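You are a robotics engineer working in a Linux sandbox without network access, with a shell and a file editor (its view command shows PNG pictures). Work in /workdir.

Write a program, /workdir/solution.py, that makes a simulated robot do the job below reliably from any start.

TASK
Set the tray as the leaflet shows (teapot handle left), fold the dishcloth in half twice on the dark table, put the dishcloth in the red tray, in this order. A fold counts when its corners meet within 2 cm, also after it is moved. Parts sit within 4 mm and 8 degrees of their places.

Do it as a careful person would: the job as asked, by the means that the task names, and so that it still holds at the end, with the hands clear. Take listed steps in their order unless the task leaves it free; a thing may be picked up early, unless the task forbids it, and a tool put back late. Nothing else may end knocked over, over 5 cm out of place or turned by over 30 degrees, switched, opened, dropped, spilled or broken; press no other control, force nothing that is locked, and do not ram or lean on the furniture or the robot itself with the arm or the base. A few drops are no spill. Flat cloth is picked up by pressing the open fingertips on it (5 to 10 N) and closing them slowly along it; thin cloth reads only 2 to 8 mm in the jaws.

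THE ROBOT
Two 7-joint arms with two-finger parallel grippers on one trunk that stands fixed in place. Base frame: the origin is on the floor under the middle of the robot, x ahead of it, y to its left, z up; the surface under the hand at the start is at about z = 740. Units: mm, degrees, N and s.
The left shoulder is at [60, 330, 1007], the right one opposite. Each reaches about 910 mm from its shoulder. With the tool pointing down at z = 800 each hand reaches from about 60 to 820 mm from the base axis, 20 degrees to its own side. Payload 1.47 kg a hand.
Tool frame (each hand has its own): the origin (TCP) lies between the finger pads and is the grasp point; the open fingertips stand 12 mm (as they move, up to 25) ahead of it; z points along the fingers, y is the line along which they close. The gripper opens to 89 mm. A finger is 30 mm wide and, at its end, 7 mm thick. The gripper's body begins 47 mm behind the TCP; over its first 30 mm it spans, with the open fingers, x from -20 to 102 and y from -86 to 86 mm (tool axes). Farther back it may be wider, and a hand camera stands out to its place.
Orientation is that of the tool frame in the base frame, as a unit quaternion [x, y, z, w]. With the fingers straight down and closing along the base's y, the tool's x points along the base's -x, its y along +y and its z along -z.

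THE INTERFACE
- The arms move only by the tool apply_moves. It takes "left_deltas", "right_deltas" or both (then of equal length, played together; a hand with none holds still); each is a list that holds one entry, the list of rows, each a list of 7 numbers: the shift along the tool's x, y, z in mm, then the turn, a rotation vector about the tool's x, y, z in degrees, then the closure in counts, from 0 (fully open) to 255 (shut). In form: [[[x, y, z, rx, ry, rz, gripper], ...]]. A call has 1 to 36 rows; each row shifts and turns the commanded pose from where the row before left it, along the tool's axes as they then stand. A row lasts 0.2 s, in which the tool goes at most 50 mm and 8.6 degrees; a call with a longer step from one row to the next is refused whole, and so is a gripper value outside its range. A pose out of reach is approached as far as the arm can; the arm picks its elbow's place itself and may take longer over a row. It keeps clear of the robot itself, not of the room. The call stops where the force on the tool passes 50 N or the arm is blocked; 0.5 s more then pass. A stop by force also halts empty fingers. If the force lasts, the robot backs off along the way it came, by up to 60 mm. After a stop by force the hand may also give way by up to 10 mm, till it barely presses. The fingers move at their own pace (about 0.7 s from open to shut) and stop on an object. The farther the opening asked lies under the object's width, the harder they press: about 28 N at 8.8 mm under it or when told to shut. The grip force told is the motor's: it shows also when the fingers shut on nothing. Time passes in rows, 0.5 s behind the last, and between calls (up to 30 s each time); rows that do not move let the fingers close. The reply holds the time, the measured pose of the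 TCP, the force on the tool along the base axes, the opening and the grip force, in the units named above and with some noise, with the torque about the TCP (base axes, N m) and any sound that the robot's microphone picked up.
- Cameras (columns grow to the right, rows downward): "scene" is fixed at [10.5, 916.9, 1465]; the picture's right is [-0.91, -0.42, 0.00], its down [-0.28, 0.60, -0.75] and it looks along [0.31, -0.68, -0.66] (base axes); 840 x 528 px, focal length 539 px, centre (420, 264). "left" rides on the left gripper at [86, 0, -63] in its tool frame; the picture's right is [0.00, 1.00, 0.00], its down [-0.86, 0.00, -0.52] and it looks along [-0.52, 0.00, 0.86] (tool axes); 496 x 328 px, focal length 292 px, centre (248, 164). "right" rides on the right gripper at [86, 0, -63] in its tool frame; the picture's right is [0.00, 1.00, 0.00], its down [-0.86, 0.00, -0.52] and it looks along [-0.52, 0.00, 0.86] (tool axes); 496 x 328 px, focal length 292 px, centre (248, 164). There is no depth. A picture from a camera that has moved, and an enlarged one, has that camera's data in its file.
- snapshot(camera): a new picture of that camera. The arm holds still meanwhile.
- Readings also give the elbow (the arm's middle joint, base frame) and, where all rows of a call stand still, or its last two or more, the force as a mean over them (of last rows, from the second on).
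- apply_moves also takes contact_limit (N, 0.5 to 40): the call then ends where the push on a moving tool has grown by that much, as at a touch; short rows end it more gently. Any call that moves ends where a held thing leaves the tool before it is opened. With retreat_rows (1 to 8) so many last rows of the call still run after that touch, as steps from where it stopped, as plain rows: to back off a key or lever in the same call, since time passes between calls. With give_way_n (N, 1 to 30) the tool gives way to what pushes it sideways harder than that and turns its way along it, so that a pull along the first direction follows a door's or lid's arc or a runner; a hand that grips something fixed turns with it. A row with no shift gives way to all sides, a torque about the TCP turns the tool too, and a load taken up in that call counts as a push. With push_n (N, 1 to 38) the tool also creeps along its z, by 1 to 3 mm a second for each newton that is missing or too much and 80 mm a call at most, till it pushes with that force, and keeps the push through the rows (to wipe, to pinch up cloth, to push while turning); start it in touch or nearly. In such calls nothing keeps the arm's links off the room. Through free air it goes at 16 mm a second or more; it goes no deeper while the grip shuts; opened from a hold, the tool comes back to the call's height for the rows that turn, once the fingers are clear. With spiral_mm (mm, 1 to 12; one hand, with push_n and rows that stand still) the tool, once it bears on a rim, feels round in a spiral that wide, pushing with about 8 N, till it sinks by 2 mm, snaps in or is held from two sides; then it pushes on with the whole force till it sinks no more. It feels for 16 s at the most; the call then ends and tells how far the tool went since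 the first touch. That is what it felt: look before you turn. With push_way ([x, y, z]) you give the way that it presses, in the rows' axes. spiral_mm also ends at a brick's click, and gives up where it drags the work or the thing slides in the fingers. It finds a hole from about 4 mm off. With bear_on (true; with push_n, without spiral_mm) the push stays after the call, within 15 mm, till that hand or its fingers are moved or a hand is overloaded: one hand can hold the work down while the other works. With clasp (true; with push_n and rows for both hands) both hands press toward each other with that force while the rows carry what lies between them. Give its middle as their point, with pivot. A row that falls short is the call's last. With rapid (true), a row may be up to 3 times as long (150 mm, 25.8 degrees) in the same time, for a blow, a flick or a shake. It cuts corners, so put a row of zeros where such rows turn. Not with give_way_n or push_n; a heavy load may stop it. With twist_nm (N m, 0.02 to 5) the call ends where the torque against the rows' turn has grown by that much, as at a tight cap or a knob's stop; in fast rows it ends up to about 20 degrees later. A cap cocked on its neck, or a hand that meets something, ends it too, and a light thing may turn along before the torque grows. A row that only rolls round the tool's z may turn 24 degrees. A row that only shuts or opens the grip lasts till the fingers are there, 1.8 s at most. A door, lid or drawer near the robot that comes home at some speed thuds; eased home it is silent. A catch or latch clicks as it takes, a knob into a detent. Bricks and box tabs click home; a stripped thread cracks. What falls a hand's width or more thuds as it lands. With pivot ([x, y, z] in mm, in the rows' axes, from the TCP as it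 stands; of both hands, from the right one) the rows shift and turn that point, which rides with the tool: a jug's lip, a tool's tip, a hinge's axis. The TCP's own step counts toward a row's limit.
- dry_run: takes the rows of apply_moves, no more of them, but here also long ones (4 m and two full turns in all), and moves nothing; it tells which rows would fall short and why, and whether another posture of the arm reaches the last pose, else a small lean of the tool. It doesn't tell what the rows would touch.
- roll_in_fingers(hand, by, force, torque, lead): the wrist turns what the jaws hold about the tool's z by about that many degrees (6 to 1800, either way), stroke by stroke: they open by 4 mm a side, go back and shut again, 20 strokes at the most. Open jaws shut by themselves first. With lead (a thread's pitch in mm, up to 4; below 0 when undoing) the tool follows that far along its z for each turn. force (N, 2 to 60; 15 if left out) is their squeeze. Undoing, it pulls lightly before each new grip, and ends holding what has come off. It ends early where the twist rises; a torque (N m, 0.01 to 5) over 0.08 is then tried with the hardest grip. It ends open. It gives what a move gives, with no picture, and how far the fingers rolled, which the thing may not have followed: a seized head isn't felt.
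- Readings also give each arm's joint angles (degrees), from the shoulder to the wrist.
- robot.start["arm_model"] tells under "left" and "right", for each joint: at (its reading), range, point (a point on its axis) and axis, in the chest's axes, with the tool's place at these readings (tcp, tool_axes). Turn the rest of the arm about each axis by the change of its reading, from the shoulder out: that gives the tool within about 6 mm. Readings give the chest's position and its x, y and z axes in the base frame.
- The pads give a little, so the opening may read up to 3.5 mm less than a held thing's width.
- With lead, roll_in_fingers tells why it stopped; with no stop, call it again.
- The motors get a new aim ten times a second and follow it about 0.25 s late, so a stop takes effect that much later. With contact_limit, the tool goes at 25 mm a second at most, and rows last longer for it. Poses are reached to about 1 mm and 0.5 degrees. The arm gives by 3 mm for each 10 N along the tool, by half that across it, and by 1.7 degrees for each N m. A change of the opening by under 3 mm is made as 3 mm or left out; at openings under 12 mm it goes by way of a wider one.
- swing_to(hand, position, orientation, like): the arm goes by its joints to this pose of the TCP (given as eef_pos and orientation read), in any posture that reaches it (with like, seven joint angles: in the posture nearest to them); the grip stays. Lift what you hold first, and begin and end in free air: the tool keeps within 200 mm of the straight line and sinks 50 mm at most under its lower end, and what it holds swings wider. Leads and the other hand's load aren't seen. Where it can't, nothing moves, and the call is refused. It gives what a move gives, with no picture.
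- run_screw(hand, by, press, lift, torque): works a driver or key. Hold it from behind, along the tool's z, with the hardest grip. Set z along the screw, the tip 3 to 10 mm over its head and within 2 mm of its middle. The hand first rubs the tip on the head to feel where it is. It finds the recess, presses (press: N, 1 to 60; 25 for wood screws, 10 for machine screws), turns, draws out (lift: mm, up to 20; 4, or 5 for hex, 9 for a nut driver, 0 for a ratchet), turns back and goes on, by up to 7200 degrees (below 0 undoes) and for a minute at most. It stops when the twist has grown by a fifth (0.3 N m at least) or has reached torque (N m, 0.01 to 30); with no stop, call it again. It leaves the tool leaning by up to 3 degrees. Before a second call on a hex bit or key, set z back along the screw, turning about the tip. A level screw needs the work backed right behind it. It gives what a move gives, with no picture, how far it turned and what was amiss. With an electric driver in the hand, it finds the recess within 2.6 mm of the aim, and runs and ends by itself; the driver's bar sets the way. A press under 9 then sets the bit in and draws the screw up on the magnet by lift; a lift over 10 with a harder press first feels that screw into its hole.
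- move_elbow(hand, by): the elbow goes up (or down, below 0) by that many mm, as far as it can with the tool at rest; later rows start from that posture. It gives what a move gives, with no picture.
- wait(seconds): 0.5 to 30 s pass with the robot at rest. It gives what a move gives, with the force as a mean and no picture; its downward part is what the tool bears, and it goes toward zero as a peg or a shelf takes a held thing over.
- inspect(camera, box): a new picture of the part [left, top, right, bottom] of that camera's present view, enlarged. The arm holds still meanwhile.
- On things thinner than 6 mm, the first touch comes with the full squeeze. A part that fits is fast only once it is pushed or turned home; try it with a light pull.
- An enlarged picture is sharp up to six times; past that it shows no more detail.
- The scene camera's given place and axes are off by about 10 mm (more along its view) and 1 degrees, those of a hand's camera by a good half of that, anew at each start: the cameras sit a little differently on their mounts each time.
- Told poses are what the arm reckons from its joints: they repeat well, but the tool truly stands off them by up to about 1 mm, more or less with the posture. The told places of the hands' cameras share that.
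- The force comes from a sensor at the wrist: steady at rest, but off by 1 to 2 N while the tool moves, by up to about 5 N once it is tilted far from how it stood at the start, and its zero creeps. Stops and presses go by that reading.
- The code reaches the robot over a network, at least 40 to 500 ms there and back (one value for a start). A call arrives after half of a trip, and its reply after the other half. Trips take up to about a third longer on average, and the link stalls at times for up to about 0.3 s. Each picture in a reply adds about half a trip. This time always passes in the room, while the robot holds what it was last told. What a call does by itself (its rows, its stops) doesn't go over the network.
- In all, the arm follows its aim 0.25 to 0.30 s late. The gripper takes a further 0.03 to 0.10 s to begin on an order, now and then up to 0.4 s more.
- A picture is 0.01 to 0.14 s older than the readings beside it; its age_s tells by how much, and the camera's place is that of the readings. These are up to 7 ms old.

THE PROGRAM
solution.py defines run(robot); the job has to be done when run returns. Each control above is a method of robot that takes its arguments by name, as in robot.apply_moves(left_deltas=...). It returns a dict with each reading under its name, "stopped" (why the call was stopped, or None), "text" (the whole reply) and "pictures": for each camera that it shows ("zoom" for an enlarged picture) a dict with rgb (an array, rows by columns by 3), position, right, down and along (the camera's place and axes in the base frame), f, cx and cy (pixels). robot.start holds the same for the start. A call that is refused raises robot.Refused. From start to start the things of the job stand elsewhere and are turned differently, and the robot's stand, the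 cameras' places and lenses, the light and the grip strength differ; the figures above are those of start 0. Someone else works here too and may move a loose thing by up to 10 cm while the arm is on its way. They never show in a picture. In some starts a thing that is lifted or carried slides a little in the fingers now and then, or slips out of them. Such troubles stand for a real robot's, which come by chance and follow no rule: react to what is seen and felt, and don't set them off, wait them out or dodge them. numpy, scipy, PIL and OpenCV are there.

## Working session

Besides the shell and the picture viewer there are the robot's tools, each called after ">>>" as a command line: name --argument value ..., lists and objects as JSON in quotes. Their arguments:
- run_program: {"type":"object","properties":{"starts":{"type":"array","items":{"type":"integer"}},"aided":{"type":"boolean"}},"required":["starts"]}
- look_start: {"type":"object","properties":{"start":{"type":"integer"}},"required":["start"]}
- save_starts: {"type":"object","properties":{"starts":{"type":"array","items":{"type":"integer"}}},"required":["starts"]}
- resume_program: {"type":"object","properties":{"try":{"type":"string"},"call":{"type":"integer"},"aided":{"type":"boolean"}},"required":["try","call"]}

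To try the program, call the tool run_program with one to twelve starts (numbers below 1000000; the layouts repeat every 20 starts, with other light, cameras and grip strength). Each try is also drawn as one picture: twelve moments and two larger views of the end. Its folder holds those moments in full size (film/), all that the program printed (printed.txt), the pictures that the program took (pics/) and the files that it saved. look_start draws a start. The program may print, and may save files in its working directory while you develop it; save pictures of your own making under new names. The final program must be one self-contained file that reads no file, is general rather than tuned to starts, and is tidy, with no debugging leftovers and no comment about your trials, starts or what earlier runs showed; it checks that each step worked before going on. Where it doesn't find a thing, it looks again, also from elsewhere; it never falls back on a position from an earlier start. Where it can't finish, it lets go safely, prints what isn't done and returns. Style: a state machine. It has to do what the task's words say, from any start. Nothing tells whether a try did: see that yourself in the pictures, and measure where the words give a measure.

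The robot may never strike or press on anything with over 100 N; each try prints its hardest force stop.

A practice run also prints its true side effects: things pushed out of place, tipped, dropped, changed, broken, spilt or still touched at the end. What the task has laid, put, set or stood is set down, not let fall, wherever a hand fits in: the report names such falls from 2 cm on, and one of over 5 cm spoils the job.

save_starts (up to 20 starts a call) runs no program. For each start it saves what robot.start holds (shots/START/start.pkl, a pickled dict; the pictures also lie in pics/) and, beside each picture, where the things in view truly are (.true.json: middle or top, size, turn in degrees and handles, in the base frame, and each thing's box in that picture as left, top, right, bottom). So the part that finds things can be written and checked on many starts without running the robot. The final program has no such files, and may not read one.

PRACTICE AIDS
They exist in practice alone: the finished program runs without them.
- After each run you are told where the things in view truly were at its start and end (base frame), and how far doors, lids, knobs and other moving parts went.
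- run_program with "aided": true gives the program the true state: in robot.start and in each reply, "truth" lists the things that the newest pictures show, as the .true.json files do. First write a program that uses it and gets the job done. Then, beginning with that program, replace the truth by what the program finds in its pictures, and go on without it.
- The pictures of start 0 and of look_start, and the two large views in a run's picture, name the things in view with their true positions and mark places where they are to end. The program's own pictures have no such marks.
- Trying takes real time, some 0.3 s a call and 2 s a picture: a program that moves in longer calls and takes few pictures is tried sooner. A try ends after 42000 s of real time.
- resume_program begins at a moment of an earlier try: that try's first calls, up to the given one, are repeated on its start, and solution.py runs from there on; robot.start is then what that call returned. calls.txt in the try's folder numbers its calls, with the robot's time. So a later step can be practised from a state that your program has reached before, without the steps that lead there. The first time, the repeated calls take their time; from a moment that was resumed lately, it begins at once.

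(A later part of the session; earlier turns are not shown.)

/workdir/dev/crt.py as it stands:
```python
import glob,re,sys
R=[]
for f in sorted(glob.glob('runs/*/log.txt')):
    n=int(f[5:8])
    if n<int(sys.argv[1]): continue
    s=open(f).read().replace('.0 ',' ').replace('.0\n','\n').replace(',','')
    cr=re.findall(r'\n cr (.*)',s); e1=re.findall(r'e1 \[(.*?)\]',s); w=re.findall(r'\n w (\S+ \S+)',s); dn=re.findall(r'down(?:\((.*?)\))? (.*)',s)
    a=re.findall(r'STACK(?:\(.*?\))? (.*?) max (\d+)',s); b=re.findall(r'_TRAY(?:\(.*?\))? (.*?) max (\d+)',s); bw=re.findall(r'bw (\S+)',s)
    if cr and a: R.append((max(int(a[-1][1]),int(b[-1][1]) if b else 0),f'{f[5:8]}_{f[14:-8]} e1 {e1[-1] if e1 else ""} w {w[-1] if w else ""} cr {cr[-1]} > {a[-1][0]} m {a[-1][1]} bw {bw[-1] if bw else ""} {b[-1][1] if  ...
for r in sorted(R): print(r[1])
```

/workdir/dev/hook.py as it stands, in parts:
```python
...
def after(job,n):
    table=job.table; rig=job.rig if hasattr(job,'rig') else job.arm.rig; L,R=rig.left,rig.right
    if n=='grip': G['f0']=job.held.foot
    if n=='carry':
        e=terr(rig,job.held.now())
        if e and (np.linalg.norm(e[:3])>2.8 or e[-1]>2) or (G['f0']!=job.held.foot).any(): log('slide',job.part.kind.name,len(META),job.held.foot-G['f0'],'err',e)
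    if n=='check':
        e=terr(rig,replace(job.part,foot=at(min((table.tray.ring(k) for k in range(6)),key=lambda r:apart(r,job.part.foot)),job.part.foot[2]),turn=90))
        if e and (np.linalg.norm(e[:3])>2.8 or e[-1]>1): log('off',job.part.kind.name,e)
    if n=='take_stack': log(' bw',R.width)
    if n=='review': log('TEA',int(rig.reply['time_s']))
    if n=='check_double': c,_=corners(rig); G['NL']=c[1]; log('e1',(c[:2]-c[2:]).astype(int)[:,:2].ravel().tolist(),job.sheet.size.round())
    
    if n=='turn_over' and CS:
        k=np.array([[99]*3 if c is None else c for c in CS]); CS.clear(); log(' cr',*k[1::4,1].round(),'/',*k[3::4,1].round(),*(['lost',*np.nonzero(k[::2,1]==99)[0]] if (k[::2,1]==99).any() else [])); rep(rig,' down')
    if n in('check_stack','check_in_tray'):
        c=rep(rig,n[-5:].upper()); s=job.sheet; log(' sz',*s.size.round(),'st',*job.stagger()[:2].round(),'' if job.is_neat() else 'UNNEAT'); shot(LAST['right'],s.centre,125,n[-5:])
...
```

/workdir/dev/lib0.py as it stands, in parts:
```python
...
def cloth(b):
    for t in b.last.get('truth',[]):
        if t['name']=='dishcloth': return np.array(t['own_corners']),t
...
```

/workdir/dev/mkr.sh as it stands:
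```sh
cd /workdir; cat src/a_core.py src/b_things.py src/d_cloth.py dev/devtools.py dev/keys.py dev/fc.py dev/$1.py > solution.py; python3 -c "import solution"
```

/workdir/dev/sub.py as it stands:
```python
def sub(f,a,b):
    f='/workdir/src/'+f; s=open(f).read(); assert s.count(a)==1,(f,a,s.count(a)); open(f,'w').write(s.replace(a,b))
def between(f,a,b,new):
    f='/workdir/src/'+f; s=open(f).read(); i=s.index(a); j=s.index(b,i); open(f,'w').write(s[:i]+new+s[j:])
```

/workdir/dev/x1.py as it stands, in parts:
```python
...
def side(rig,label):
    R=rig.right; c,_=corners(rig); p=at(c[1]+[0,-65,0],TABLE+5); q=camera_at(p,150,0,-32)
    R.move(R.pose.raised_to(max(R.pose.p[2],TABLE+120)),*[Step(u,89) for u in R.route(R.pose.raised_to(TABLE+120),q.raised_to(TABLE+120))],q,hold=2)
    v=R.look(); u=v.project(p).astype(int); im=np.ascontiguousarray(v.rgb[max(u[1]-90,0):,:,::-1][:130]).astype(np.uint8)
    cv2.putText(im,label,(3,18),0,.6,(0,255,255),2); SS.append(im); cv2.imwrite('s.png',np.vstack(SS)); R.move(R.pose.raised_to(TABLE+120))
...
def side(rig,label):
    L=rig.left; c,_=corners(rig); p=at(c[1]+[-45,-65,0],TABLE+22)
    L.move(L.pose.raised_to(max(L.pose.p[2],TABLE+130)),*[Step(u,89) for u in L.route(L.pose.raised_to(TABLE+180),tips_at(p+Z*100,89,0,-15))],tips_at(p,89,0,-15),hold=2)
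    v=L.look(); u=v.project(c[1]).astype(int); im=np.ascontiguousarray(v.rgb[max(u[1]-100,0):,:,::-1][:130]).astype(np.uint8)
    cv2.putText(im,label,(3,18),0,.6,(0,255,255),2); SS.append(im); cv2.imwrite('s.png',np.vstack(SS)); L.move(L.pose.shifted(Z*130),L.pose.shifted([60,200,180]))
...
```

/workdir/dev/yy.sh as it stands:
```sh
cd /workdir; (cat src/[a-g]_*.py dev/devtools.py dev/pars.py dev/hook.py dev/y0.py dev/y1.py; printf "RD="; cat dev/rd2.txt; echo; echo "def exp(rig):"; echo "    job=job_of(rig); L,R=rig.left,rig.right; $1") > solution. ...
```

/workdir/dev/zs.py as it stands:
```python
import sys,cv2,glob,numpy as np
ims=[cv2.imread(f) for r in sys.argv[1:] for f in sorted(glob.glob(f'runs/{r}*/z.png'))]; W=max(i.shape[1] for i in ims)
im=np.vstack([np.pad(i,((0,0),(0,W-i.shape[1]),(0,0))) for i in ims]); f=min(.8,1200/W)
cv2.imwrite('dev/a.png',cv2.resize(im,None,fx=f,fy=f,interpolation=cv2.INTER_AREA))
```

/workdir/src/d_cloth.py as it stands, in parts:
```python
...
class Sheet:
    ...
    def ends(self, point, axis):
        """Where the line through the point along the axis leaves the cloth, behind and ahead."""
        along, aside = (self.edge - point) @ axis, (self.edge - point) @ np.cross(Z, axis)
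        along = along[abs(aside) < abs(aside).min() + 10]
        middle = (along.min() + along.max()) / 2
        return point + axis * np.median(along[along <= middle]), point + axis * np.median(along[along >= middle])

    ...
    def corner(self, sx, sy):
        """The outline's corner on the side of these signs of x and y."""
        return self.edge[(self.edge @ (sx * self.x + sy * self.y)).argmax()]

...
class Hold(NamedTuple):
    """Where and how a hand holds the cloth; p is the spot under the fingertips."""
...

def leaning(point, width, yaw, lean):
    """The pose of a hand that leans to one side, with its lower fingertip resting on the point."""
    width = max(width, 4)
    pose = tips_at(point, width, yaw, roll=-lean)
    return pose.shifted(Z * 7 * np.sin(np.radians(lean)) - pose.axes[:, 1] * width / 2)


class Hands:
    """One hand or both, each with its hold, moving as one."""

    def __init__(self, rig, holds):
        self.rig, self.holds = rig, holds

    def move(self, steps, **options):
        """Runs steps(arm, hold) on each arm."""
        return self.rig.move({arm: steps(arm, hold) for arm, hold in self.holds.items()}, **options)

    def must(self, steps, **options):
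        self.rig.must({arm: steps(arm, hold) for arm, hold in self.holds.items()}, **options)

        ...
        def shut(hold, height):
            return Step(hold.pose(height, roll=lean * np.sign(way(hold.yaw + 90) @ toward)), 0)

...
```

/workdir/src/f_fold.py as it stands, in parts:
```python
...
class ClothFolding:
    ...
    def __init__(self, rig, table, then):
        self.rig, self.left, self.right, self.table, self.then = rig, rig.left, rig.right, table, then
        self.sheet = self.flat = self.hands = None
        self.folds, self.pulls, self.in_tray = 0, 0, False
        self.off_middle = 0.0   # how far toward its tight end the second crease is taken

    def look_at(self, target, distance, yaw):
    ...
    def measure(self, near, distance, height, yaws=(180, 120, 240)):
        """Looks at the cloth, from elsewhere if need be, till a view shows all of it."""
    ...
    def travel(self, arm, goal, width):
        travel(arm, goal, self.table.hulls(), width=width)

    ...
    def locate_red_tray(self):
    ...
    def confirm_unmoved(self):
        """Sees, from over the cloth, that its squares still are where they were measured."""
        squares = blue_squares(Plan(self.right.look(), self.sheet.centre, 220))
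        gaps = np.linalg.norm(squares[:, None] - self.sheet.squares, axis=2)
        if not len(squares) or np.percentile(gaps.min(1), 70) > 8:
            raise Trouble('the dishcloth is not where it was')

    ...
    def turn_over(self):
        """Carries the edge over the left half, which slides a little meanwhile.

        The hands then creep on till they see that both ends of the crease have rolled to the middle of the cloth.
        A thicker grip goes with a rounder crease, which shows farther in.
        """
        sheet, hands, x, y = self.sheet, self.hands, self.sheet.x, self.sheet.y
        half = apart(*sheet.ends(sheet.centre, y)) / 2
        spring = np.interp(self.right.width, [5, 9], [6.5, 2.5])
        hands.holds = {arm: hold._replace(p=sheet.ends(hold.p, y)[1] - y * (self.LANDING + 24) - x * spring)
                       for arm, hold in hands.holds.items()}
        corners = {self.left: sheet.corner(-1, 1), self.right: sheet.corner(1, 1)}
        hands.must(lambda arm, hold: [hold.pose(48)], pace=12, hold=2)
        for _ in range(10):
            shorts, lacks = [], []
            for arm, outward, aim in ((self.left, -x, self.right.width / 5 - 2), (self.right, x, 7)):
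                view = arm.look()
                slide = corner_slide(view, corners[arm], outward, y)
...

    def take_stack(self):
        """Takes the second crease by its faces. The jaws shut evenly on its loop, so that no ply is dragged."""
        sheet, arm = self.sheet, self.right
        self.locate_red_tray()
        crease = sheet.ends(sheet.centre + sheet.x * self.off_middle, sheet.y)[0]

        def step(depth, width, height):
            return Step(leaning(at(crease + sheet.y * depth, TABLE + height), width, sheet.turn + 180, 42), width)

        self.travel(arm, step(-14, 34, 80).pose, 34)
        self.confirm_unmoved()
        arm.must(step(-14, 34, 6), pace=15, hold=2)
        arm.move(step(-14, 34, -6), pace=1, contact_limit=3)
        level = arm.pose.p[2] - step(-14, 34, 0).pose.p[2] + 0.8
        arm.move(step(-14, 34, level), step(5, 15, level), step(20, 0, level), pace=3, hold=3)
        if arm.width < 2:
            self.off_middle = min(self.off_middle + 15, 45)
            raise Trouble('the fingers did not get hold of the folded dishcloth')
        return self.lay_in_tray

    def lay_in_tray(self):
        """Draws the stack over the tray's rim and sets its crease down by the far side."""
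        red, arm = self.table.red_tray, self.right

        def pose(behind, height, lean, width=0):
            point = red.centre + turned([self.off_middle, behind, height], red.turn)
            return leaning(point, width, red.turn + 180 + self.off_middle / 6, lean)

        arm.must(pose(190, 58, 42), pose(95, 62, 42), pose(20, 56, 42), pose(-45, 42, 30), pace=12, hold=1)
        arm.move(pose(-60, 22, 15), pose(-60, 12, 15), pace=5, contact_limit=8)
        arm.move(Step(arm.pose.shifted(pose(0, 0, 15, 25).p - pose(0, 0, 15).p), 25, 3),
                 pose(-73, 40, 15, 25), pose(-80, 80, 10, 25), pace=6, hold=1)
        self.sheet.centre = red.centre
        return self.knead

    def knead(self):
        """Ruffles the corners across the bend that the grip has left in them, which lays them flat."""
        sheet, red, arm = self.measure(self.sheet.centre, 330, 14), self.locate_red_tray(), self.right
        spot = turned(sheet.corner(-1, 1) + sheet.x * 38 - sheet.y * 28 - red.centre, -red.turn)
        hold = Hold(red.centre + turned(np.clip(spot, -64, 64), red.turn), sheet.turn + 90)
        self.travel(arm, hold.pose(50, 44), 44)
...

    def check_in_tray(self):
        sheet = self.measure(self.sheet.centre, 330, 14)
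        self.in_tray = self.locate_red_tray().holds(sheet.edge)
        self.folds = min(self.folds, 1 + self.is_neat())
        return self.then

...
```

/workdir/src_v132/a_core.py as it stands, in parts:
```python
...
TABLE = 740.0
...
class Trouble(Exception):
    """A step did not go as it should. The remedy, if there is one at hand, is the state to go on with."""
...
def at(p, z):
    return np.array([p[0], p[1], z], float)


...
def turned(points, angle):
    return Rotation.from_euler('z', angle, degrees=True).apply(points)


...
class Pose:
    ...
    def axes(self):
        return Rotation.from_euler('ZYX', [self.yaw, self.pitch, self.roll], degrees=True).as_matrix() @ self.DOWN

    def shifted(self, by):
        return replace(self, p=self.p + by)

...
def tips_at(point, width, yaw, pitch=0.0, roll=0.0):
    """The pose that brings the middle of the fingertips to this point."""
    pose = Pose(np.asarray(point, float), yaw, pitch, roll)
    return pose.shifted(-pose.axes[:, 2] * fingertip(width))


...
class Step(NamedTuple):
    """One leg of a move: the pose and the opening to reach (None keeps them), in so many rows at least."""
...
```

```bash
cd /workdir; cp -r src src_v145; cat > /tmp/e.py <<'E'
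import sys; sys.path.insert(0,'/workdir/dev')
from sub import *
F='f_fold.py'
sub(F,"""        spring = np.interp(self.right.width, [5, 9], [6.5, 2.5])
""","")
sub(F,"- x * spring)","- x * 3)")
sub(F,"""        self.off_middle = 0.0   # how far toward its tight end the second crease is taken
""","""        self.bite = 20.0        # how deep the second crease is taken
        self.settled = 0
""")
between(F,"    def take_stack(self):","    def check_in_tray(self):",'''    def take_stack(self):
        """Takes the second crease by its faces. The jaws shut evenly on its loop, so that no ply is dragged."""
        sheet, arm = self.sheet, self.right
        self.locate_red_tray()
        beak = Beak(arm, at(sheet.ends(sheet.centre, sheet.y)[0], TABLE), sheet.turn)
        self.travel(arm, beak.step(-14, 80, 34).pose, 34)
        self.confirm_unmoved()
        beak.take(self.bite)
        if arm.width < (2.7 if self.bite < 30 else 2):
            beak.give_back()
            self.bite = min(self.bite + 6, 32)
            raise Trouble('the fingers did not get all plies of the folded dishcloth', self.check_stack)
        self.hands, self.bite = beak, 20.0
        return self.lay_in_tray if self.settled else self.settle

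    def settle(self):
        """Lifts the crease and draws the stack a little way along the table, which lets its plies fall into line."""
        beak = self.hands
        self.right.must(beak.step(10, 58), beak.step(-5, 42, lean=30), pace=12, hold=1)
        beak.set_down(-20, 7)
        self.settled += 1
        self.knead(self.measure(self.sheet.centre - self.sheet.y * 30, 330, 9))
        return self.check_stack

    def lay_in_tray(self):
        """Draws the stack over the tray's rim and sets its crease down by the far side."""
        red = self.table.red_tray
        beak = Beak(self.right, red.centre, red.turn)
        self.right.must(beak.step(190, 58), beak.step(95, 62), beak.step(20, 56), beak.step(-45, 42, lean=30),
                        pace=12, hold=1)
        beak.set_down(-60, 12)
        self.sheet.centre = red.centre
        return self.flatten

    def knead(self, sheet, red=None):
        """Ruffles the corners across the bend that the grip has left in them, which lays them flat."""
        spot = sheet.corner(-1, 1) + sheet.x * 38 - sheet.y * 28
        if red:
            spot = red.centre + turned(np.clip(turned(spot - red.centre, -red.turn), -64, 64), red.turn)
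        hold = Hold(spot, sheet.turn + 90)
        self.travel(self.right, hold.pose(50, 44), 44)
        Hands(self.rig, {self.right: hold}).knead()

    def flatten(self):
        self.knead(self.measure(self.sheet.centre, 330, 14), self.locate_red_tray())
        return self.check_in_tray

''')
between('d_cloth.py',"def leaning(","class Hands:",'''class Beak(NamedTuple):
    """A hand that leans away from a crease and takes it by its faces. Depths count from the spot into the cloth."""
    arm: Arm
    spot: np.ndarray
    turn: float

    def step(self, depth, height, width=0.0, lean=42.0):
        """The step that brings the lower fingertip to this depth and height."""
        gap = max(width, 4)
        pose = tips_at(self.spot + turned([0, depth, height], self.turn), gap, self.turn + 180, roll=-lean)
        return Step(pose.shifted(Z * 7 * np.sin(np.radians(lean)) - pose.axes[:, 1] * gap / 2), width)

    def take(self, depth):
        """Feels for the table before the crease, and slides the lower finger under it while the jaws shut."""
        self.arm.must(self.step(-14, 6, 34), pace=15, hold=2)
        self.arm.move(self.step(-14, -6, 34), pace=1, contact_limit=3)
        level = self.arm.pose.p[2] - self.step(-14, 0, 34).pose.p[2] + 0.8
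        self.arm.move(self.step(-14, level, 34), self.step(depth - 15, level, 15), self.step(depth, level), pace=3, hold=3)

    def give_back(self):
        self.arm.move(self.step(5, 3, 24), self.step(-14, 3, 34), self.step(-20, 80, 34), pace=6, hold=1)

    def set_down(self, depth, height):
        arm = self.arm
        arm.move(self.step(depth, height + 10, lean=15), self.step(depth, height, lean=15), pace=5, contact_limit=8)
        opened = arm.pose.shifted(self.step(0, 0, 25, 15).pose.p - self.step(0, 0, 0, 15).pose.p)
        arm.move(Step(opened, 25, 3), self.step(depth - 13, height + 28, 25, 15),
                 self.step(depth - 20, height + 68, 25, 10), pace=6, hold=1)


''')
E
python3 /tmp/e.py; sed -i "s/    if n=='take_stack': log(' bw',R.width)/    if n=='take_stack': log(' bw',R.width)\n    if n=='lay_in_tray': rep(rig,' laid')/" dev/hook.py; sh dev/yy.sh "stack(job); go(job.check_stack)"
```

```text
(no output)
```

>>> resume_program --try "145_start37" --call 383 --aided true

```text
start 37: the program ran to its end; ended at 838 s after 50 calls; force stops 0; side effects: none; picture: runs/148_start37/film.png
truly, at the start (base frame, mm): clay teapot middle [321.0, 373.0, 772.0], turned 178.0 degrees; tea strainer middle [252.0, 240.0, 758.0], turned 30.0 degrees; teapot lid middle [259.0, 61.0, 756.0], turned 88.0 degrees; green tea caddy middle [300.0, 145.0, 775.0], turned 61.0 degrees; caddy lid middle [342.0, 68.0, 750.0], turned 90.0 degrees; tasting cup middle [366.0, 505.0, 765.0], turned -35.0 degrees; tasting cup middle [478.0, 514.0, 765.0], turned -155.0 degrees; tasting cup middle [460.0, 422.0, 765.0], turned -156.0 degrees; tasting cup middle [706.0, 375.0, 765.0], turned 77.0 degrees; dishcloth middle [437.0, -130.0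, 741.0], its own corners [[260.0, 12.0, 741.0], [261.0, -261.0, 741.0], [605.0, -265.0, 741.0], [603.0, 9.0, 742.0]], 100% lying open; dark table top [530.0, 0.0, 740.0], turned -90.0 degrees; towel basket top [400.0, -400.0, 745.0], turned -90.0 degrees; bamboo tea tray middle [485.0, 225.0, 748.0], turned -90.0 degrees; tea tray leaflet middle [718.0, 90.0, 873.0], turned -96.0 degrees
truly, at the end (base frame, mm): clay teapot middle [532.0, 271.0, 780.0], turned -180.0 degrees; tea strainer middle [520.0, 244.0, 796.0], turned -12.0 degrees; teapot lid middle [521.0, 245.0, 823.0], turned 167.0 degrees; green tea caddy middle [526.0, 137.0, 783.0], turned 41.0 degrees; caddy lid middle [526.0, 137.0, 814.0], turned 102.0 degrees; tasting cup middle [434.0, 194.0, 773.0], turned -164.0 degrees; tasting cup middle [433.0, 258.0, 773.0], turned 134.0 degrees; tasting cup middle [434.0, 129.0, 773.0], turned 164.0 degrees; tasting cup middle [433.0, 322.0, 773.0], turned 66.0 degrees; dishcloth middle [392.0, -402.0, 750.0], its own corners [[310.0, -334.0, 748.0], [305.0, -342.0, 756.0], [305.0, -351.0, 756.0], [321.0, -339.0, 746.0]], 27% lying open; dark table top [530.0, 0.0, 740.0], turned -90.0 degrees; towel basket top [400.0, -400.0, 745.0], turned -90.0 degrees; bamboo tea tray middle [485.0, 225.0, 748.0], turned -90.0 degrees; red tray middle [400.0, -400.0, 755.0], turned -90.0 degrees; tea tray leaflet middle [716.0, 90.0, 873.0], turned -97.0 degrees
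```

>>> resume_program --try "145_start30" --call 277 --aided true

```text
start 30: the program ran to its end; ended at 581 s after 50 calls; force stops 0; side effects: none; picture: runs/149_start30/film.png
truly, at the start (base frame, mm): clay teapot middle [274.0, 381.0, 772.0], turned -10.0 degrees; tea strainer middle [231.0, 251.0, 758.0], turned 99.0 degrees; teapot lid middle [244.0, 170.0, 756.0], turned 87.0 degrees; green tea caddy middle [549.0, 506.0, 775.0], turned -78.0 degrees; caddy lid middle [341.0, 224.0, 750.0], turned 95.0 degrees; tasting cup middle [314.0, 514.0, 765.0], turned -79.0 degrees; tasting cup middle [650.0, 605.0, 765.0], turned -61.0 degrees; tasting cup middle [459.0, 543.0, 765.0], turned 46.0 degrees; tasting cup middle [344.0, 623.0, 765.0], turned 60.0 degrees; dishcloth middle [428.0, -33.0, 741.0], its own corners [[243.0, 98.0, 741.0], [261.0, -175.0, 741.0], [604.0, -158.0, 741.0], [586.0, 115.0, 742.0]], 100% lying open; dark table top [530.0, 100.0, 740.0], turned -90.0 degrees; bamboo tea tray middle [485.0, 325.0, 748.0], turned -90.0 degrees; tea tray leaflet middle [721.0, 326.0, 873.0], turned -96.0 degrees
truly, at the end (base frame, mm): clay teapot middle [532.0, 372.0, 780.0], turned -179.0 degrees; tea strainer middle [520.0, 345.0, 796.0], turned 119.0 degrees; teapot lid middle [520.0, 345.0, 823.0], turned 128.0 degrees; green tea caddy middle [525.0, 237.0, 783.0], turned -138.0 degrees; caddy lid middle [525.0, 237.0, 814.0], turned 105.0 degrees; tasting cup middle [433.0, 229.0, 773.0], turned -148.0 degrees; tasting cup middle [432.0, 422.0, 773.0], turned -61.0 degrees; tasting cup middle [433.0, 293.0, 773.0], turned -83.0 degrees; tasting cup middle [433.0, 357.0, 773.0], turned 137.0 degrees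; dishcloth middle [401.0, -308.0, 750.0], its own corners [[318.0, -244.0, 748.0], [319.0, -241.0, 752.0], [320.0, -254.0, 751.0], [328.0, -246.0, 746.0]], 29% lying open; dark table top [530.0, 100.0, 740.0], turned -90.0 degrees; towel basket top [400.0, -300.0, 745.0], turned -90.0 degrees; bamboo tea tray middle [485.0, 325.0, 748.0], turned -90.0 degrees; red tray middle [400.0, -300.0, 755.0], turned -90.0 degrees; tea tray leaflet middle [721.0, 326.0, 873.0], turned -96.0 degrees
```

>>> resume_program --try "144_start90" --call 288 --aided true

```text
start 90: the program ran to its end; ended at 689 s after 61 calls; force stops 0; side effects: none; picture: runs/150_start90/film.png
truly, at the start (base frame, mm): clay teapot middle [274.0, 381.0, 772.0], turned -10.0 degrees; tea strainer middle [231.0, 251.0, 758.0], turned 99.0 degrees; teapot lid middle [244.0, 170.0, 756.0], turned 87.0 degrees; green tea caddy middle [549.0, 506.0, 775.0], turned -78.0 degrees; caddy lid middle [341.0, 224.0, 750.0], turned 95.0 degrees; tasting cup middle [314.0, 514.0, 765.0], turned -79.0 degrees; tasting cup middle [650.0, 605.0, 765.0], turned -61.0 degrees; tasting cup middle [459.0, 543.0, 765.0], turned 46.0 degrees; tasting cup middle [344.0, 623.0, 765.0], turned 60.0 degrees; dishcloth middle [428.0, -33.0, 741.0], its own corners [[243.0, 98.0, 741.0], [261.0, -175.0, 741.0], [604.0, -158.0, 741.0], [586.0, 115.0, 742.0]], 100% lying open; dark table top [530.0, 100.0, 740.0], turned -90.0 degrees; towel basket top [400.0, -300.0, 745.0], turned -90.0 degrees; bamboo tea tray middle [485.0, 325.0, 748.0], turned -90.0 degrees; red tray middle [400.0, -300.0, 755.0], turned -90.0 degrees; tea tray leaflet middle [721.0, 326.0, 873.0], turned -96.0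 degrees
truly, at the end (base frame, mm): clay teapot middle [532.0, 372.0, 780.0], turned -179.0 degrees; teapot lid middle [520.0, 345.0, 823.0], turned 127.0 degrees; green tea caddy middle [524.0, 237.0, 783.0], turned -122.0 degrees; caddy lid middle [525.0, 237.0, 814.0], turned 113.0 degrees; tasting cup middle [433.0, 229.0, 773.0], turned -139.0 degrees; tasting cup middle [433.0, 422.0, 773.0], turned -92.0 degrees; tasting cup middle [433.0, 293.0, 773.0], turned -84.0 degrees; tasting cup middle [433.0, 357.0, 773.0], turned -40.0 degrees; dishcloth middle [405.0, -299.0, 749.0], its own corners [[322.0, -224.0, 748.0], [335.0, -226.0, 754.0], [329.0, -242.0, 750.0], [331.0, -230.0, 746.0]], 27% lying open; dark table top [530.0, 100.0, 740.0], turned -90.0 degrees; towel basket top [400.0, -300.0, 745.0], turned -90.0 degrees; bamboo tea tray middle [485.0, 325.0, 748.0], turned -90.0 degrees; red tray middle [400.0, -300.0, 755.0], turned -90.0 degrees; tea tray leaflet middle [721.0, 326.0, 873.0], turned -96.0 degrees
```

```bash
cd /workdir; cat runs/148*/log.txt runs/149*/log.txt runs/150*/log.txt | cut -c1-150; python3 dev/zs.py 148 149 150
```

```text
STACK -6 -6 7|-8 -15 9|14 -3 -1 max 26 25
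 sz 184.0 144.0 st 1.0 6.0 
 bw 4.0
STACK(4 -33) -8 -6 4|-7 -15 6|13 -3 -1 max 24 23
 sz 183.0 144.0 st -1.0 5.0 
 bw 4.8
 laid -4 -8 6|-2 -17 8|12 -5 -2
_TRAY(-3 -1) -5 -8 8|-5 -17 8|11 -5 -2 max 22 20
 sz 180.0 141.0 st -1.0 6.0 
STACK 5 12 8|9 -2 6|12 -1 -1 max 17 14
 sz 175.0 144.0 st -2.0 16.0 
 bw 2.9
STACK(3 -27) 6 5 4|4 -9 4|11 -2 -1 max 14 14
 sz 175.0 148.0 st 3.0 14.0 
 bw 3.3
 laid 1 3 7|0 -12 6|10 -2 -2
_TRAY(0 0) 1 3 4|2 -10 3|10 -2 -2 max 13 13
 sz 176.0 144.0 st 0.0 13.0 
STACK 12 -1 9|14 -18 9|10 -2 -2 max 24 22
 sz 176.0 141.0 st -8.0 17.0 
TROUBLE take_stack the fingers did not get all plies of the folded dishcloth 571 pic 3 44.4 33.6 [176.1, 141.2]
STACK(1 11) 13 -2 8|14 -19 9|11 -3 -2 max 25 23
 sz 176.0 141.0 st -8.0 17.0 
 bw 3.6
STACK(13 -24) 11 -3 9|10 -20 4|10 -4 -2 max 22 22
 sz 174.0 142.0 st -5.0 16.0 
 bw 3.2
 laid 9 -3 9|9 -19 7|8 -6 -2
_TRAY(0 0) 13 -2 6|7 -18 2|9 -6 -2 max 19 19
 sz 174.0 144.0 st -3.0 16.0 
```

View /workdir/dev/a.png

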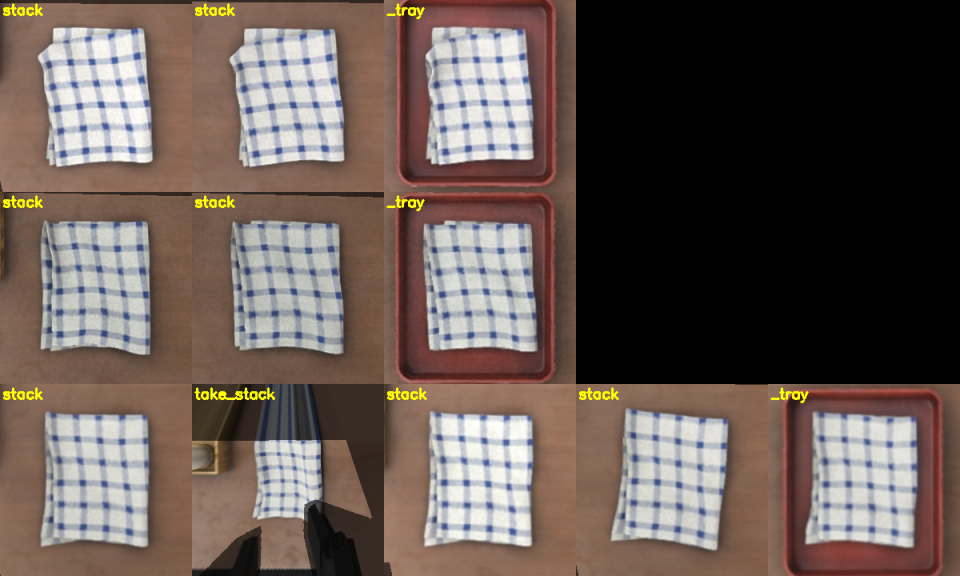

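>>> resume_program --try "134_start190" --call 259 --aided true

```text
start 190: the program ran to its end; ended at 589 s after 50 calls; force stops 0; side effects: none; picture: runs/151_start190/film.png
truly, at the start (base frame, mm): clay teapot middle [274.0, 381.0, 772.0], turned -10.0 degrees; tea strainer middle [231.0, 251.0, 758.0], turned 99.0 degrees; teapot lid middle [244.0, 170.0, 756.0], turned 87.0 degrees; green tea caddy middle [549.0, 506.0, 775.0], turned -78.0 degrees; caddy lid middle [341.0, 224.0, 750.0], turned 95.0 degrees; tasting cup middle [314.0, 514.0, 765.0], turned -79.0 degrees; tasting cup middle [650.0, 605.0, 765.0], turned -61.0 degrees; tasting cup middle [459.0, 543.0, 765.0], turned 46.0 degrees; tasting cup middle [344.0, 623.0, 765.0], turned 60.0 degrees; dishcloth middle [428.0, -33.0, 741.0], its own corners [[243.0, 98.0, 741.0], [261.0, -175.0, 741.0], [604.0, -158.0, 741.0], [586.0, 115.0, 742.0]], 100% lying open; dark table top [530.0, 100.0, 740.0], turned -90.0 degrees; bamboo tea tray middle [485.0, 325.0, 748.0], turned -90.0 degrees; tea tray leaflet middle [721.0, 326.0, 873.0], turned -96.0 degrees; red tray middle [400.0, -300.0, 755.0], turned -90.0 degrees
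truly, at the end (base frame, mm): clay teapot middle [529.0, 374.0, 780.0], turned -174.0 degrees; teapot lid middle [520.0, 346.0, 823.0], turned 128.0 degrees; green tea caddy middle [525.0, 237.0, 783.0], turned -108.0 degrees; caddy lid middle [526.0, 237.0, 814.0], turned 112.0 degrees; tasting cup middle [433.0, 229.0, 773.0], turned -139.0 degrees; tasting cup middle [432.0, 422.0, 773.0], turned 59.0 degrees; tasting cup middle [432.0, 294.0, 773.0], turned -83.0 degrees; tasting cup middle [433.0, 357.0, 773.0], turned 140.0 degrees; dishcloth middle [400.0, -298.0, 749.0], its own corners [[313.0, -242.0, 748.0], [321.0, -217.0, 749.0], [320.0, -245.0, 754.0], [321.0, -244.0, 746.0]], 30% lying open; dark table top [530.0, 100.0, 740.0], turned -90.0 degrees; towel basket top [400.0, -300.0, 745.0], turned -90.0 degrees; bamboo tea tray middle [485.0, 325.0, 748.0], turned -90.0 degrees; red tray middle [400.0, -300.0, 755.0], turned -90.0 degrees; tea tray leaflet middle [721.0, 326.0, 873.0], turned -96.0 degrees
```

>>> resume_program --try "145_start26" --call 302 --aided true

```text
start 26: the program ran to its end; ended at 779 s after 61 calls; force stops 0; side effects: none; picture: runs/152_start26/film.png
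truly, at the start (base frame, mm): clay teapot middle [292.0, 293.0, 772.0], turned 0.0 degrees; tea strainer middle [292.0, 444.0, 758.0], turned -4.0 degrees; teapot lid middle [262.0, 75.0, 756.0], turned -103.0 degrees; green tea caddy middle [349.0, 153.0, 775.0], turned 77.0 degrees; caddy lid middle [274.0, 165.0, 750.0], turned 89.0 degrees; tasting cup middle [631.0, 499.0, 765.0], turned -167.0 degrees; tasting cup middle [471.0, 522.0, 765.0], turned 70.0 degrees; tasting cup middle [381.0, 528.0, 765.0], turned -154.0 degrees; tasting cup middle [420.0, 424.0, 765.0], turned 22.0 degrees; dishcloth middle [378.0, -126.0, 741.0], its own corners [[189.0, -3.0, 741.0], [217.0, -274.0, 741.0], [559.0, -244.0, 741.0], [530.0, 28.0, 742.0]], 100% lying open; dark table top [530.0, 0.0, 740.0], turned -90.0 degrees; bamboo tea tray middle [485.0, 225.0, 748.0], turned -90.0 degrees; tea tray leaflet middle [701.0, 210.0, 873.0], turned -87.0 degrees; red tray middle [400.0, -400.0, 755.0], turned -90.0 degrees
truly, at the end (base frame, mm): clay teapot middle [532.0, 271.0, 780.0], turned 178.0 degrees; teapot lid middle [518.0, 244.0, 823.0], turned -13.0 degrees; green tea caddy middle [525.0, 137.0, 783.0], turned 66.0 degrees; caddy lid middle [526.0, 137.0, 814.0], turned 127.0 degrees; tasting cup middle [432.0, 321.0, 773.0], turned 173.0 degrees; tasting cup middle [432.0, 193.0, 773.0], turned -80.0 degrees; tasting cup middle [432.0, 256.0, 773.0], turned -54.0 degrees; tasting cup middle [432.0, 129.0, 773.0], turned -18.0 degrees; dishcloth middle [404.0, -401.0, 749.0], its own corners [[314.0, -337.0, 748.0], [331.0, -333.0, 754.0], [323.0, -342.0, 755.0], [322.0, -341.0, 746.0]], 28% lying open; dark table top [530.0, 0.0, 740.0], turned -90.0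 degrees; towel basket top [400.0, -400.0, 745.0], turned -90.0 degrees; bamboo tea tray middle [485.0, 225.0, 748.0], turned -90.0 degrees; red tray middle [400.0, -400.0, 755.0], turned -90.0 degrees; tea tray leaflet middle [701.0, 210.0, 873.0], turned -87.0 degrees
```

>>> resume_program --try "145_start33" --call 303 --aided true

```text
start 33: the program ran to its end; ended at 663 s after 50 calls; force stops 0; side effects: none; picture: runs/153_start33/film.png
truly, at the start (base frame, mm): clay teapot middle [390.0, 189.0, 772.0], turned 8.0 degrees; tea strainer middle [340.0, 51.0, 758.0], turned 86.0 degrees; teapot lid middle [352.0, -31.0, 756.0], turned 77.0 degrees; green tea caddy middle [459.0, 329.0, 775.0], turned 45.0 degrees; caddy lid middle [443.0, -57.0, 750.0], turned 99.0 degrees; tasting cup middle [448.0, 44.0, 765.0], turned -40.0 degrees; tasting cup middle [720.0, 437.0, 765.0], turned 57.0 degrees; tasting cup middle [565.0, 303.0, 765.0], turned 85.0 degrees; tasting cup middle [360.0, 340.0, 765.0], turned -176.0 degrees; dishcloth middle [511.0, -225.0, 741.0], its own corners [[339.0, -79.0, 741.0], [333.0, -352.0, 741.0], [676.0, -365.0, 741.0], [681.0, -92.0, 742.0]], 100% lying open; dark table top [630.0, -100.0, 740.0], turned -90.0 degrees; towel basket top [500.0, -500.0, 745.0], turned -90.0 degrees; bamboo tea tray middle [585.0, 125.0, 748.0], turned -90.0 degrees
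truly, at the end (base frame, mm): clay teapot middle [632.0, 172.0, 780.0], turned 179.0 degrees; tea strainer middle [619.0, 144.0, 796.0], turned 67.0 degrees; teapot lid middle [619.0, 144.0, 823.0], turned 107.0 degrees; green tea caddy middle [625.0, 37.0, 783.0], turned -4.0 degrees; caddy lid middle [626.0, 37.0, 814.0], turned 129.0 degrees; tasting cup middle [533.0, 29.0, 773.0], turned -31.0 degrees; tasting cup middle [533.0, 220.0, 773.0], turned 137.0 degrees; tasting cup middle [533.0, 92.0, 773.0], turned -25.0 degrees; tasting cup middle [533.0, 157.0, 773.0], turned 133.0 degrees; dishcloth middle [503.0, -501.0, 749.0], its own corners [[418.0, -435.0, 748.0], [424.0, -436.0, 755.0], [420.0, -454.0, 754.0], [428.0, -438.0, 746.0]], 27% lying open; dark table top [630.0, -100.0, 740.0], turned -90.0 degrees; towel basket top [500.0, -500.0, 745.0], turned -90.0 degrees; bamboo tea tray middle [585.0, 125.0, 748.0], turned -90.0 degrees; red tray middle [500.0, -500.0, 755.0], turned -90.0 degrees
```

```bash
cd /workdir; cat runs/151*/log.txt runs/152*/log.txt runs/153*/log.txt | cut -c1-150
```

```text
STACK 4 13 12|13 3 13|8 -5 -2 max 23 18
 sz 176.0 151.0 st -8.0 11.0 
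 bw 2.7
STACK(-7 -32) 5 19 5|6 -3 4|9 -4 -2 max 24 23
 sz 174.0 156.0 st 1.0 -0.0 
 bw 2.7
 laid 8 25 4|7 -4 6|8 -2 -2
_TRAY(1 0) 8 25 1|7 -3 6|8 -2 -2 max 28 28
 sz 172.0 160.0 st 3.0 1.0 
STACK 18 22 2|15 10 4|8 -1 -2 max 28 28
 sz 178.0 148.0 st 5.0 12.0 
TROUBLE take_stack the fingers did not get all plies of the folded dishcloth 654 pic 3 44.0 33.6 [178.3, 148.3]
STACK(-7 -17) 14 24 3|12 11 5|8 -2 -2 max 27 27
 sz 179.0 150.0 st 3.0 12.0 
 bw 3.2
STACK(9 -28) 16 14 3|11 2 7|8 -2 -2 max 21 21
 sz 180.0 145.0 st -10.0 -4.0 
 bw 4.0
 laid 16 4 5|12 -5 7|7 -4 -2
_TRAY(0 0) 17 4 6|9 -5 7|8 -4 -2 max 18 17
 sz 181.0 141.0 st -5.0 4.0 
STACK 1 3 13|-4 -14 7|12 0 -1 max 22 21
 sz 179.0 143.0 st 4.0 16.0 
 bw 3.2
STACK(-5 -38) 2 3 10|-2 -16 8|12 0 -1 max 23 21
 sz 176.0 139.0 st 2.0 15.0 
 bw 4.1
 laid 4 -3 9|0 -20 7|10 -3 -2
_TRAY(5 0) 6 -1 7|2 -19 6|10 -3 -2 max 20 19
 sz 172.0 139.0 st 0.0 13.0 
```

```bash
cd /workdir; grep -il "drag\|slid\|nudge" runs/1[0-3]*/log.txt runs/09*/log.txt | head -20; for f in runs/1[0-3]*/solution.py; do echo $(echo $f | cut -c6-17) $(tail -1 $f | cut -c1-170); done | grep -v "finally\|print" | awk '!s[substr($0,14)]++' | cut -c1-200
```

```text
runs/101_start167/log.txt
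runs/122_start180/log.txt
runs/122_start182/log.txt
runs/122_start184/log.txt
runs/122_start187/log.txt
runs/132_start192/log.txt
runs/132_start195/log.txt
runs/132_start198/log.txt
102_start167 job=job_of(rig); L,R=rig.left,rig.right; job.measure(job.sheet.centre,330,9); trace(rig,[R]); go(job.take_stack)
104_start168 job=job_of(rig); L,R=rig.left,rig.right; rel3(job)
106_start168 job=job_of(rig); L,R=rig.left,rig.right; rel3(job); dress(job,R,16); top(rig,'a'); dress(job,R,8); top(rig,'b')
107_start168 job=job_of(rig); L,R=rig.left,rig.right; [beak(job,42,l) for l in (1.8,0.8,0,2.8,3.8)]
108_start168 job=job_of(rig); L,R=rig.left,rig.right; carry3(job)
110_start168 job=job_of(rig); L,R=rig.left,rig.right; carry3(job,((190,72,42),(110,80,42),(60,76,42),(20,64,42),(-45,42,30),(-60,22,15)))
111_start167 job=job_of(rig); L,R=rig.left,rig.right; job.measure(job.sheet.centre,330,9); trace(rig,[R]); go(job.take_stack,'knead'); top(rig,'t')
112_start168 job=job_of(rig); L,R=rig.left,rig.right; rel4(job); top(rig,'0'); dress(job,R,24); top(rig,'a'); dress(job,R,16); top(rig,'b')
113_start168 job=job_of(rig); L,R=rig.left,rig.right; s=mid2(job); lay2(job,s)
114_start168 job=job_of(rig); L,R=rig.left,rig.right; cyc(job); cyc(job,46,36); cyc(job,72,66); cyc(job,46,46,inR=24); e1(rig,'e1')
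116_start168 job=job_of(rig); L,R=rig.left,rig.right; s=job.measure(job.sheet.centre,340,3); cyc(job,60,46,inL=20,back=False); lay2(job,s,-35,16)
117_start168 job=job_of(rig); L,R=rig.left,rig.right; s=job.measure(job.sheet.centre,340,3); cyc(job,60,46,inL=20,back=False); lay2(job,s,35,16)
118_start171 job=job_of(rig); L,R=rig.left,rig.right; h,y=held2(job); job.sheet.y=y; job.sheet.x=np.cross(y,Z); job.sheet.turn=L.pose.yaw; trace(rig,[R]); R.look('smooth'); job.sm
119_start171 job=job_of(rig); L,R=rig.left,rig.right; L.look('job'); log(R.pose.p,R.width,R.reading('force')); R.move(Step(width=89),hold=2); R.look('job'); rep(rig,'o'); R.move(R
121_start168 job=job_of(rig); L,R=rig.left,rig.right; scoop(job,off=25); scoop(job,off=0); scoop(job,off=40)
123_start180 job=job_of(rig); L,R=rig.left,rig.right; beak(job,path=((-14,34,0),(-4,24,0),(5,15,0),(12,8,0),(20,0,0)),pics=True)
124_start180 job=job_of(rig); L,R=rig.left,rig.right; pinbeak(job)
126_start180 job=job_of(rig); L,R=rig.left,rig.right; carry4(job)
127_start168 job=job_of(rig); L,R=rig.left,rig.right; apex(job)
130_start168 job=job_of(rig); L,R=rig.left,rig.right; apex(job,0,40,path=((-14,34),(5,15),(20,0)),tw=8)
133_start190 job=job_of(rig); L,R=rig.left,rig.right; fold1(job)
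135_start170 job=job_of(rig); L,R=rig.left,rig.right; held(job); job.CREASE_AIMS=(-3,2); job.turn_over(); trace(rig,(L,R)); go(job.smooth,'take_stack')
139_start197 job=job_of(rig); L,R=rig.left,rig.right; G['half']=210; job.sheet=job.flat; gam(rig,'0'); top(rig,'0'); tug(job,8); top(rig,'8'); tug(job,8); top(rig,'16'); tug(job,8
```

```bash
cd /workdir; cat runs/106*/log.txt runs/112*/log.txt | cut -c1-100; grep -A9 "^def dress" runs/112*/solution.py | cut -c1-220; grep -A8 "^def pinbeak" runs/124*/solution.py | cut -c1-200; cat runs/124*/log.txt runs/125*/log.txt | cut -c1-100
```

```text
HELD 8 -1 8|-1 -26 8|13 -4 -1 max 27 26
 w 2.3 [449.6, -413.9, 787.2]
 op(-1 1) 8 -1 8|0 -26 8|13 -5 -1
 up(1 -1) 8 -1 9|0 -28 8|12 -4 -1
 up(0 0) 8 -1 9|0 -28 8|12 -4 -1
 up(0 0) 8 -1 9|0 -28 8|12 -4 -1
 on(0 0) 8 0 2|0 -28 6|13 -4 -2
 drop -1.8
 st(1 -2) 9 1 2|2 -13 12|13 -4 -2
DRESS(1 8) 8 -1 7|2 -19 11|13 -5 -1 max 22 19
 on(0 0) 8 -1 1|3 -21 12|13 -6 -2
 drop -1.8
 st(1 -3) 8 0 1|5 -10 13|13 -5 -2
DRESS(1 9) 9 -2 6|3 -19 11|13 -6 -1 max 22 19
REL 8 -2 9|-1 -29 8|12 -5 -1 max 30 29
 on(0 0) 8 -1 6|0 -28 4|13 -5 -1
 drop -1.5
 st(16 15) 7 -7 12|1 -24 3|6 -8 -6
DRESS(-8 -2) 6 -2 6|1 -26 14|11 -8 0 max 29 26
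 on(1 0) 6 -1 6|0 -25 9|11 -7 0
 drop -4.4
 st(10 10) 9 -2 5|0 -24 2|12 -8 -3
DRESS(-6 -2) 4 -2 6|-1 -26 12|12 -8 0 max 28 26
def dress1(job,dx,by,F):
    rig=job.rig; G['r']=e1; c,_=corners(rig)
    drag(job,{rig.right:Hold(c[0]+[dx,30,0],90),rig.left:Hold(c[1]+[dx,-30,0],90)},X*by,F); e1(rig,'D %d %d %d'%(dx,by,F))
def held(job):
    rig=job.rig
    for a in (rig.left,rig.right): a.asked=0
    job.hands=Hands(rig,{a:Hold(at(a.pose.p,TABLE),a.pose.yaw) for a in (rig.right,rig.left)}); return job.hands
def lay1(job,k=1.15):
    rig=job.rig; hands=held(job); red=job.table.red_tray; length=job.sheet.size[0]/2-27; c,_=corners(rig); log('mid',[round((c[i,0]+c[i+2,0])/2-a.pose.p[0]) for i,a in enumerate(hands.holds)],rig.right.width,rig.left.wid
    half = apart(*(hold.p for hold in hands.holds.values())) / 2
--
def dress(job,arm,by,F=8,dx=30,op=44,yaw=180,z=5,inset=9):
    rig=job.rig; c,_=corners(rig); p=at((c[1,0]+dx,c[:,1].max()-inset),TABLE); g=EdgeGrip(rig,{arm:Hold(p,yaw)},-Y,op,4+z/2); g.drop[arm]=-1.; g.FORCE=F; g.OUTER_SHARE=.4
    job.travel(arm,g.over(arm,60),op); g.bear_down(); rep(rig,' on'); log(' drop',g.drop[arm]); arm.look()
    g.stroke(np.linspace(op,op-by,int(by/4)+1)[1:],F); rep(rig,' st'); arm.look(); g.rise(50,10); rep(rig,'DRESS')
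def yy(rig):
    c,_=corners(rig); d=c-c[1]; return '%d %d'%(round(d[0,1]),round(d[2,1])),c[1]
def beak(job,lean=42,lev=.8,path=((-14,34,0),(5,15,0),(20,0,0)),pics=False):
    rig=job.rig; arm=R=rig.right; sheet=job.measure(at(corners(rig)[1]['centre'],TABLE),330,9); crease=sheet.ends(sheet.centre,sheet.y)[0]; a,p0=yy(rig)
    def step(depth,width,height,lean=lean): return Step(leaning(at(crease+sheet.y*depth,TABLE+height),width,sheet.turn+180,lean),width)
    d0,w0,_=path[0]; job.travel(arm,step(d0,w0,80).pose,w0); arm.must(step(d0,w0,6),pace=15,hold=2); arm.move(step(d0,w0,-6),pace=1,contact_limit=3)
--
def dress(job,arm,by,F=8,dx=55,op=56,ang=-37,z=5,inset=9):
    rig=job.rig; c,_=corners(rig); p=at((c[1,0]+dx,c[:,1].max()-inset),TABLE); g=EdgeGrip(rig,{arm:Hold(p,180+ang)},-way(90+ang),op,4+z/2); g.drop[arm]=-1.5; g.FORCE=F; g.OUTER_SHARE=.4
    job.travel(arm,g.over(arm,60),op); g.bear_down(); rep(rig,' on'); log(' drop',g.drop[arm]); arm.look()
    g.stroke(np.linspace(op,op-by,int(by/4)+1)[1:],F); rep(rig,' st'); arm.look(); g.rise(50,10); rep(rig,'DRESS')
def rel4(job):
    R=job.right; R.asked=0; p=R.pose; R.move(Step(p.shifted([0,10,2.7]),25,3),p.shifted([0,-3,28]),p.shifted([0,-13,68]),pace=6); rep(job.rig,'REL')
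def exp(rig):
    job=job_of(rig); L,R=rig.left,rig.right; rel4(job); top(rig,'0'); dress(job,R,24); top(rig,'a'); dress(job,R,16); top(rig,'b')
def pinbeak(job,lean=42,lev=.8,path=((-14,34,0),(5,22,0),(16,16,0),(16,0,0)),pin=62,F=4,carry=False):
    rig=job.rig; arm=R=rig.right; L=rig.left; sheet=job.measure(at(corners(rig)[1]['centre'],TABLE),330,9); crease=sheet.ends(sheet.centre,sheet.y)[0]; a,p0=yy(rig)
    def step(depth,width,height,lean=lean): return Step(leaning(at(crease+sheet.y*depth,TABLE+height),width,sheet.turn+180,lean),width)
    d0,w0,_=path[0]; job.travel(arm,step(d0,w0,80).pose,w0); arm.must(step(d0,w0,6),pace=15,hold=2); arm.move(step(d0,w0,-6),pace=1,contact_limit=3)
    level=arm.pose.p[2]-step(d0,w0,0).pose.p[2]; arm.move(step(d0,w0,level+lev))
    if pin:
        h=Hold(crease+sheet.y*pin,sheet.turn+270,-12)
        H=Hands(rig,{L:h}); job.travel(L,h.pose(70,60,Y*60),60); L.must(h.pose(40,60),h.pose(14,60),pace=12,hold=1); H.press(F,6)
    for d,w,hh in path[1:]: arm.move(step(d,w,level+lev+hh),pace=3,hold=1); R.look('beak')
42 16 w 8.4 mv 0 : -5 -16 -5 > -4 -20 -4
_TRAY 4 -6 5|-10 -36 6|7 -4 -2 max 37 37
 sz 178.0 155.0 st 5.0 5.0 
42 16 w 4.3 mv 0 : 10 -7 -2 > 9 -8 -3
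_TRAY 10 4 6|10 -11 6|7 -4 -2 max 16 15
 sz 176.0 146.0 st -7.0 7.0 
```

```bash
cd /workdir; python3 dev/crt.py 132 | grep "^13[24]" | cut -c1-150; grep -n "sheet.middle" src_v132/f_fold.py runs/134_start190/solution.py
```

```text
132_192 e1 -6 1 -13 2 w 6.9 9.7 cr -17 -6 -8 -2 / -14 -2 -1 -2 > 5 4 9|8 -8 8|14 -1 0 m 14 bw 4.1 14
134_162 e1 -2 3 -9 5 w 8.5 12.9 cr -16 -5 -4 -4 -2 / -2 4 4 6 4 > 1 -6 8|6 -9 9|10 -3 -2 m 14 bw 4.1 13
132_189 e1 -9 4 -10 5 w 6.5 11.9 cr -19 -6 -4 -2 / -8 -2 0 -1 > 1 -6 8|7 -11 7|11 -4 -2 m 14 bw 3.7 15
132_199 e1 -3 3 -8 5 w 6 3.2 cr -6 -8 -3 -2 -0 / 5 4 6 6 8 > 7 0 2|6 -11 5|11 -2 -2 m 13 bw 3.9 15
132_193 e1 -5 2 -12 3 w 8.8 13.1 cr -18 -6 -4 -2 / -12 -1 3 2 > 6 -5 7|10 -11 7|13 -2 -2 m 16 bw 4 15
132_194 e1 -7 3 -7 8 w 6.5 4.4 cr -8 -10 -5 -4 -3 / 7 5 6 8 10 > 4 -2 8|9 -11 6|8 -6 -2 m 15 bw 3.2 16
132_195 e1 -7 3 -10 5 w 8.8 8.8 cr -18 -11 -5 -4 / -8 0 10 15 > 3 0 8|7 -10 8|9 -4 -2 m 14 bw 4.9 16
134_56 e1 -8 4 -6 6 w 6.5 13.1 cr -19 -7 -8 -4 -3 / -4 6 5 6 8 > 2 -3 8|7 -12 6|7 -5 -2 m 15 bw 2.9 16
132_196 e1 -6 1 -10 4 w 6.8 13.7 cr -19 -6 -4 -2 / -14 -2 -0 1 > 4 -3 7|10 -12 7|11 -2 -2 m 17 bw 3.6 16
134_58 e1 -5 4 -8 6 w 8 3.2 cr -16 -4 -2 -2 / -4 0 1 4 > 8 -3 6|14 -8 7|9 -3 -2 m 17 bw 3.5 15
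132_188 e1 -8 3 -8 5 w 6.4 11.5 cr -19 -5 -3 / -0 4 8 > 2 0 7|9 -13 8|10 -4 -2 m 17 bw 3.6 18
132_198 e1 -7 2 -10 3 w 7.6 13.2 cr -14 -4 -1 -2 / -11 -4 -2 -2 > 8 -3 7|14 -9 7|11 -3 -2 m 18 bw 3.2 15
134_57 e1 -2 2 -18 8 w 9.6 4.8 cr -16 -8 -4 / -4 0 13 > 13 4 9|10 -10 11|20 -6 0 m 20 bw 3.6 20
134_170 e1 -2 1 -11 1 w 7.3 4.4 cr -15 -2 1 / -1 -0 9 > 9 15 9|2 -3 5|10 -4 -2 m 21 bw 6.5 15
134_191 e1 -3 7 -10 7 w 4.5 4 cr -12 -4 -3 -4 -3 / 2 4 4 5 7 > 19 1 8|20 -2 8|10 -7 -2 m 21 bw 4.5 16
132_197 e1 -2 4 -7 9 w 4.3 3.2 cr -24 -8 -7 -8 -7 -0 / -10 0 3 2 5 18 > 21 5 6|13 0 4|7 -10 -2 m 22 bw 2.4 16
132_191 e1 -12 9 -6 10 w 3.5 3.5 cr -12 -6 -5 -6 -6 -4 -1 / 4 4 5 10 14 20 20 > 7 14 4|11 3 6|8 -10 -1 m 24 bw 2.4 24
134_190 e1 -9 4 -8 7 w 6.5 4.2 cr -8 2 5 / -2 4 11 > 4 13 12|13 3 13|8 -5 -2 m 23 bw 2.3 26
132_190 e1 1 -12 -24 -5 w 4.9 3 cr -7 -6 -0 / -4 2 9 > 12 7 14|6 -13 11|23 9 0 m 29 bw 2.7 29
134_197 e1 4 1 -10 10 w 4.8 4.8 cr -18 -6 4 / -2 2 12 > 30 8 11|14 1 12|9 -9 -2 m 32 bw 2.8 33
src_v132/f_fold.py:123:        right, left = (sheet.middle(end + sheet.y * inward, sheet.x) - sheet.x * 2
runs/134_start190/solution.py:1573:        right, left = (sheet.middle(end + sheet.y * inward, sheet.x) - sheet.x * 2
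```

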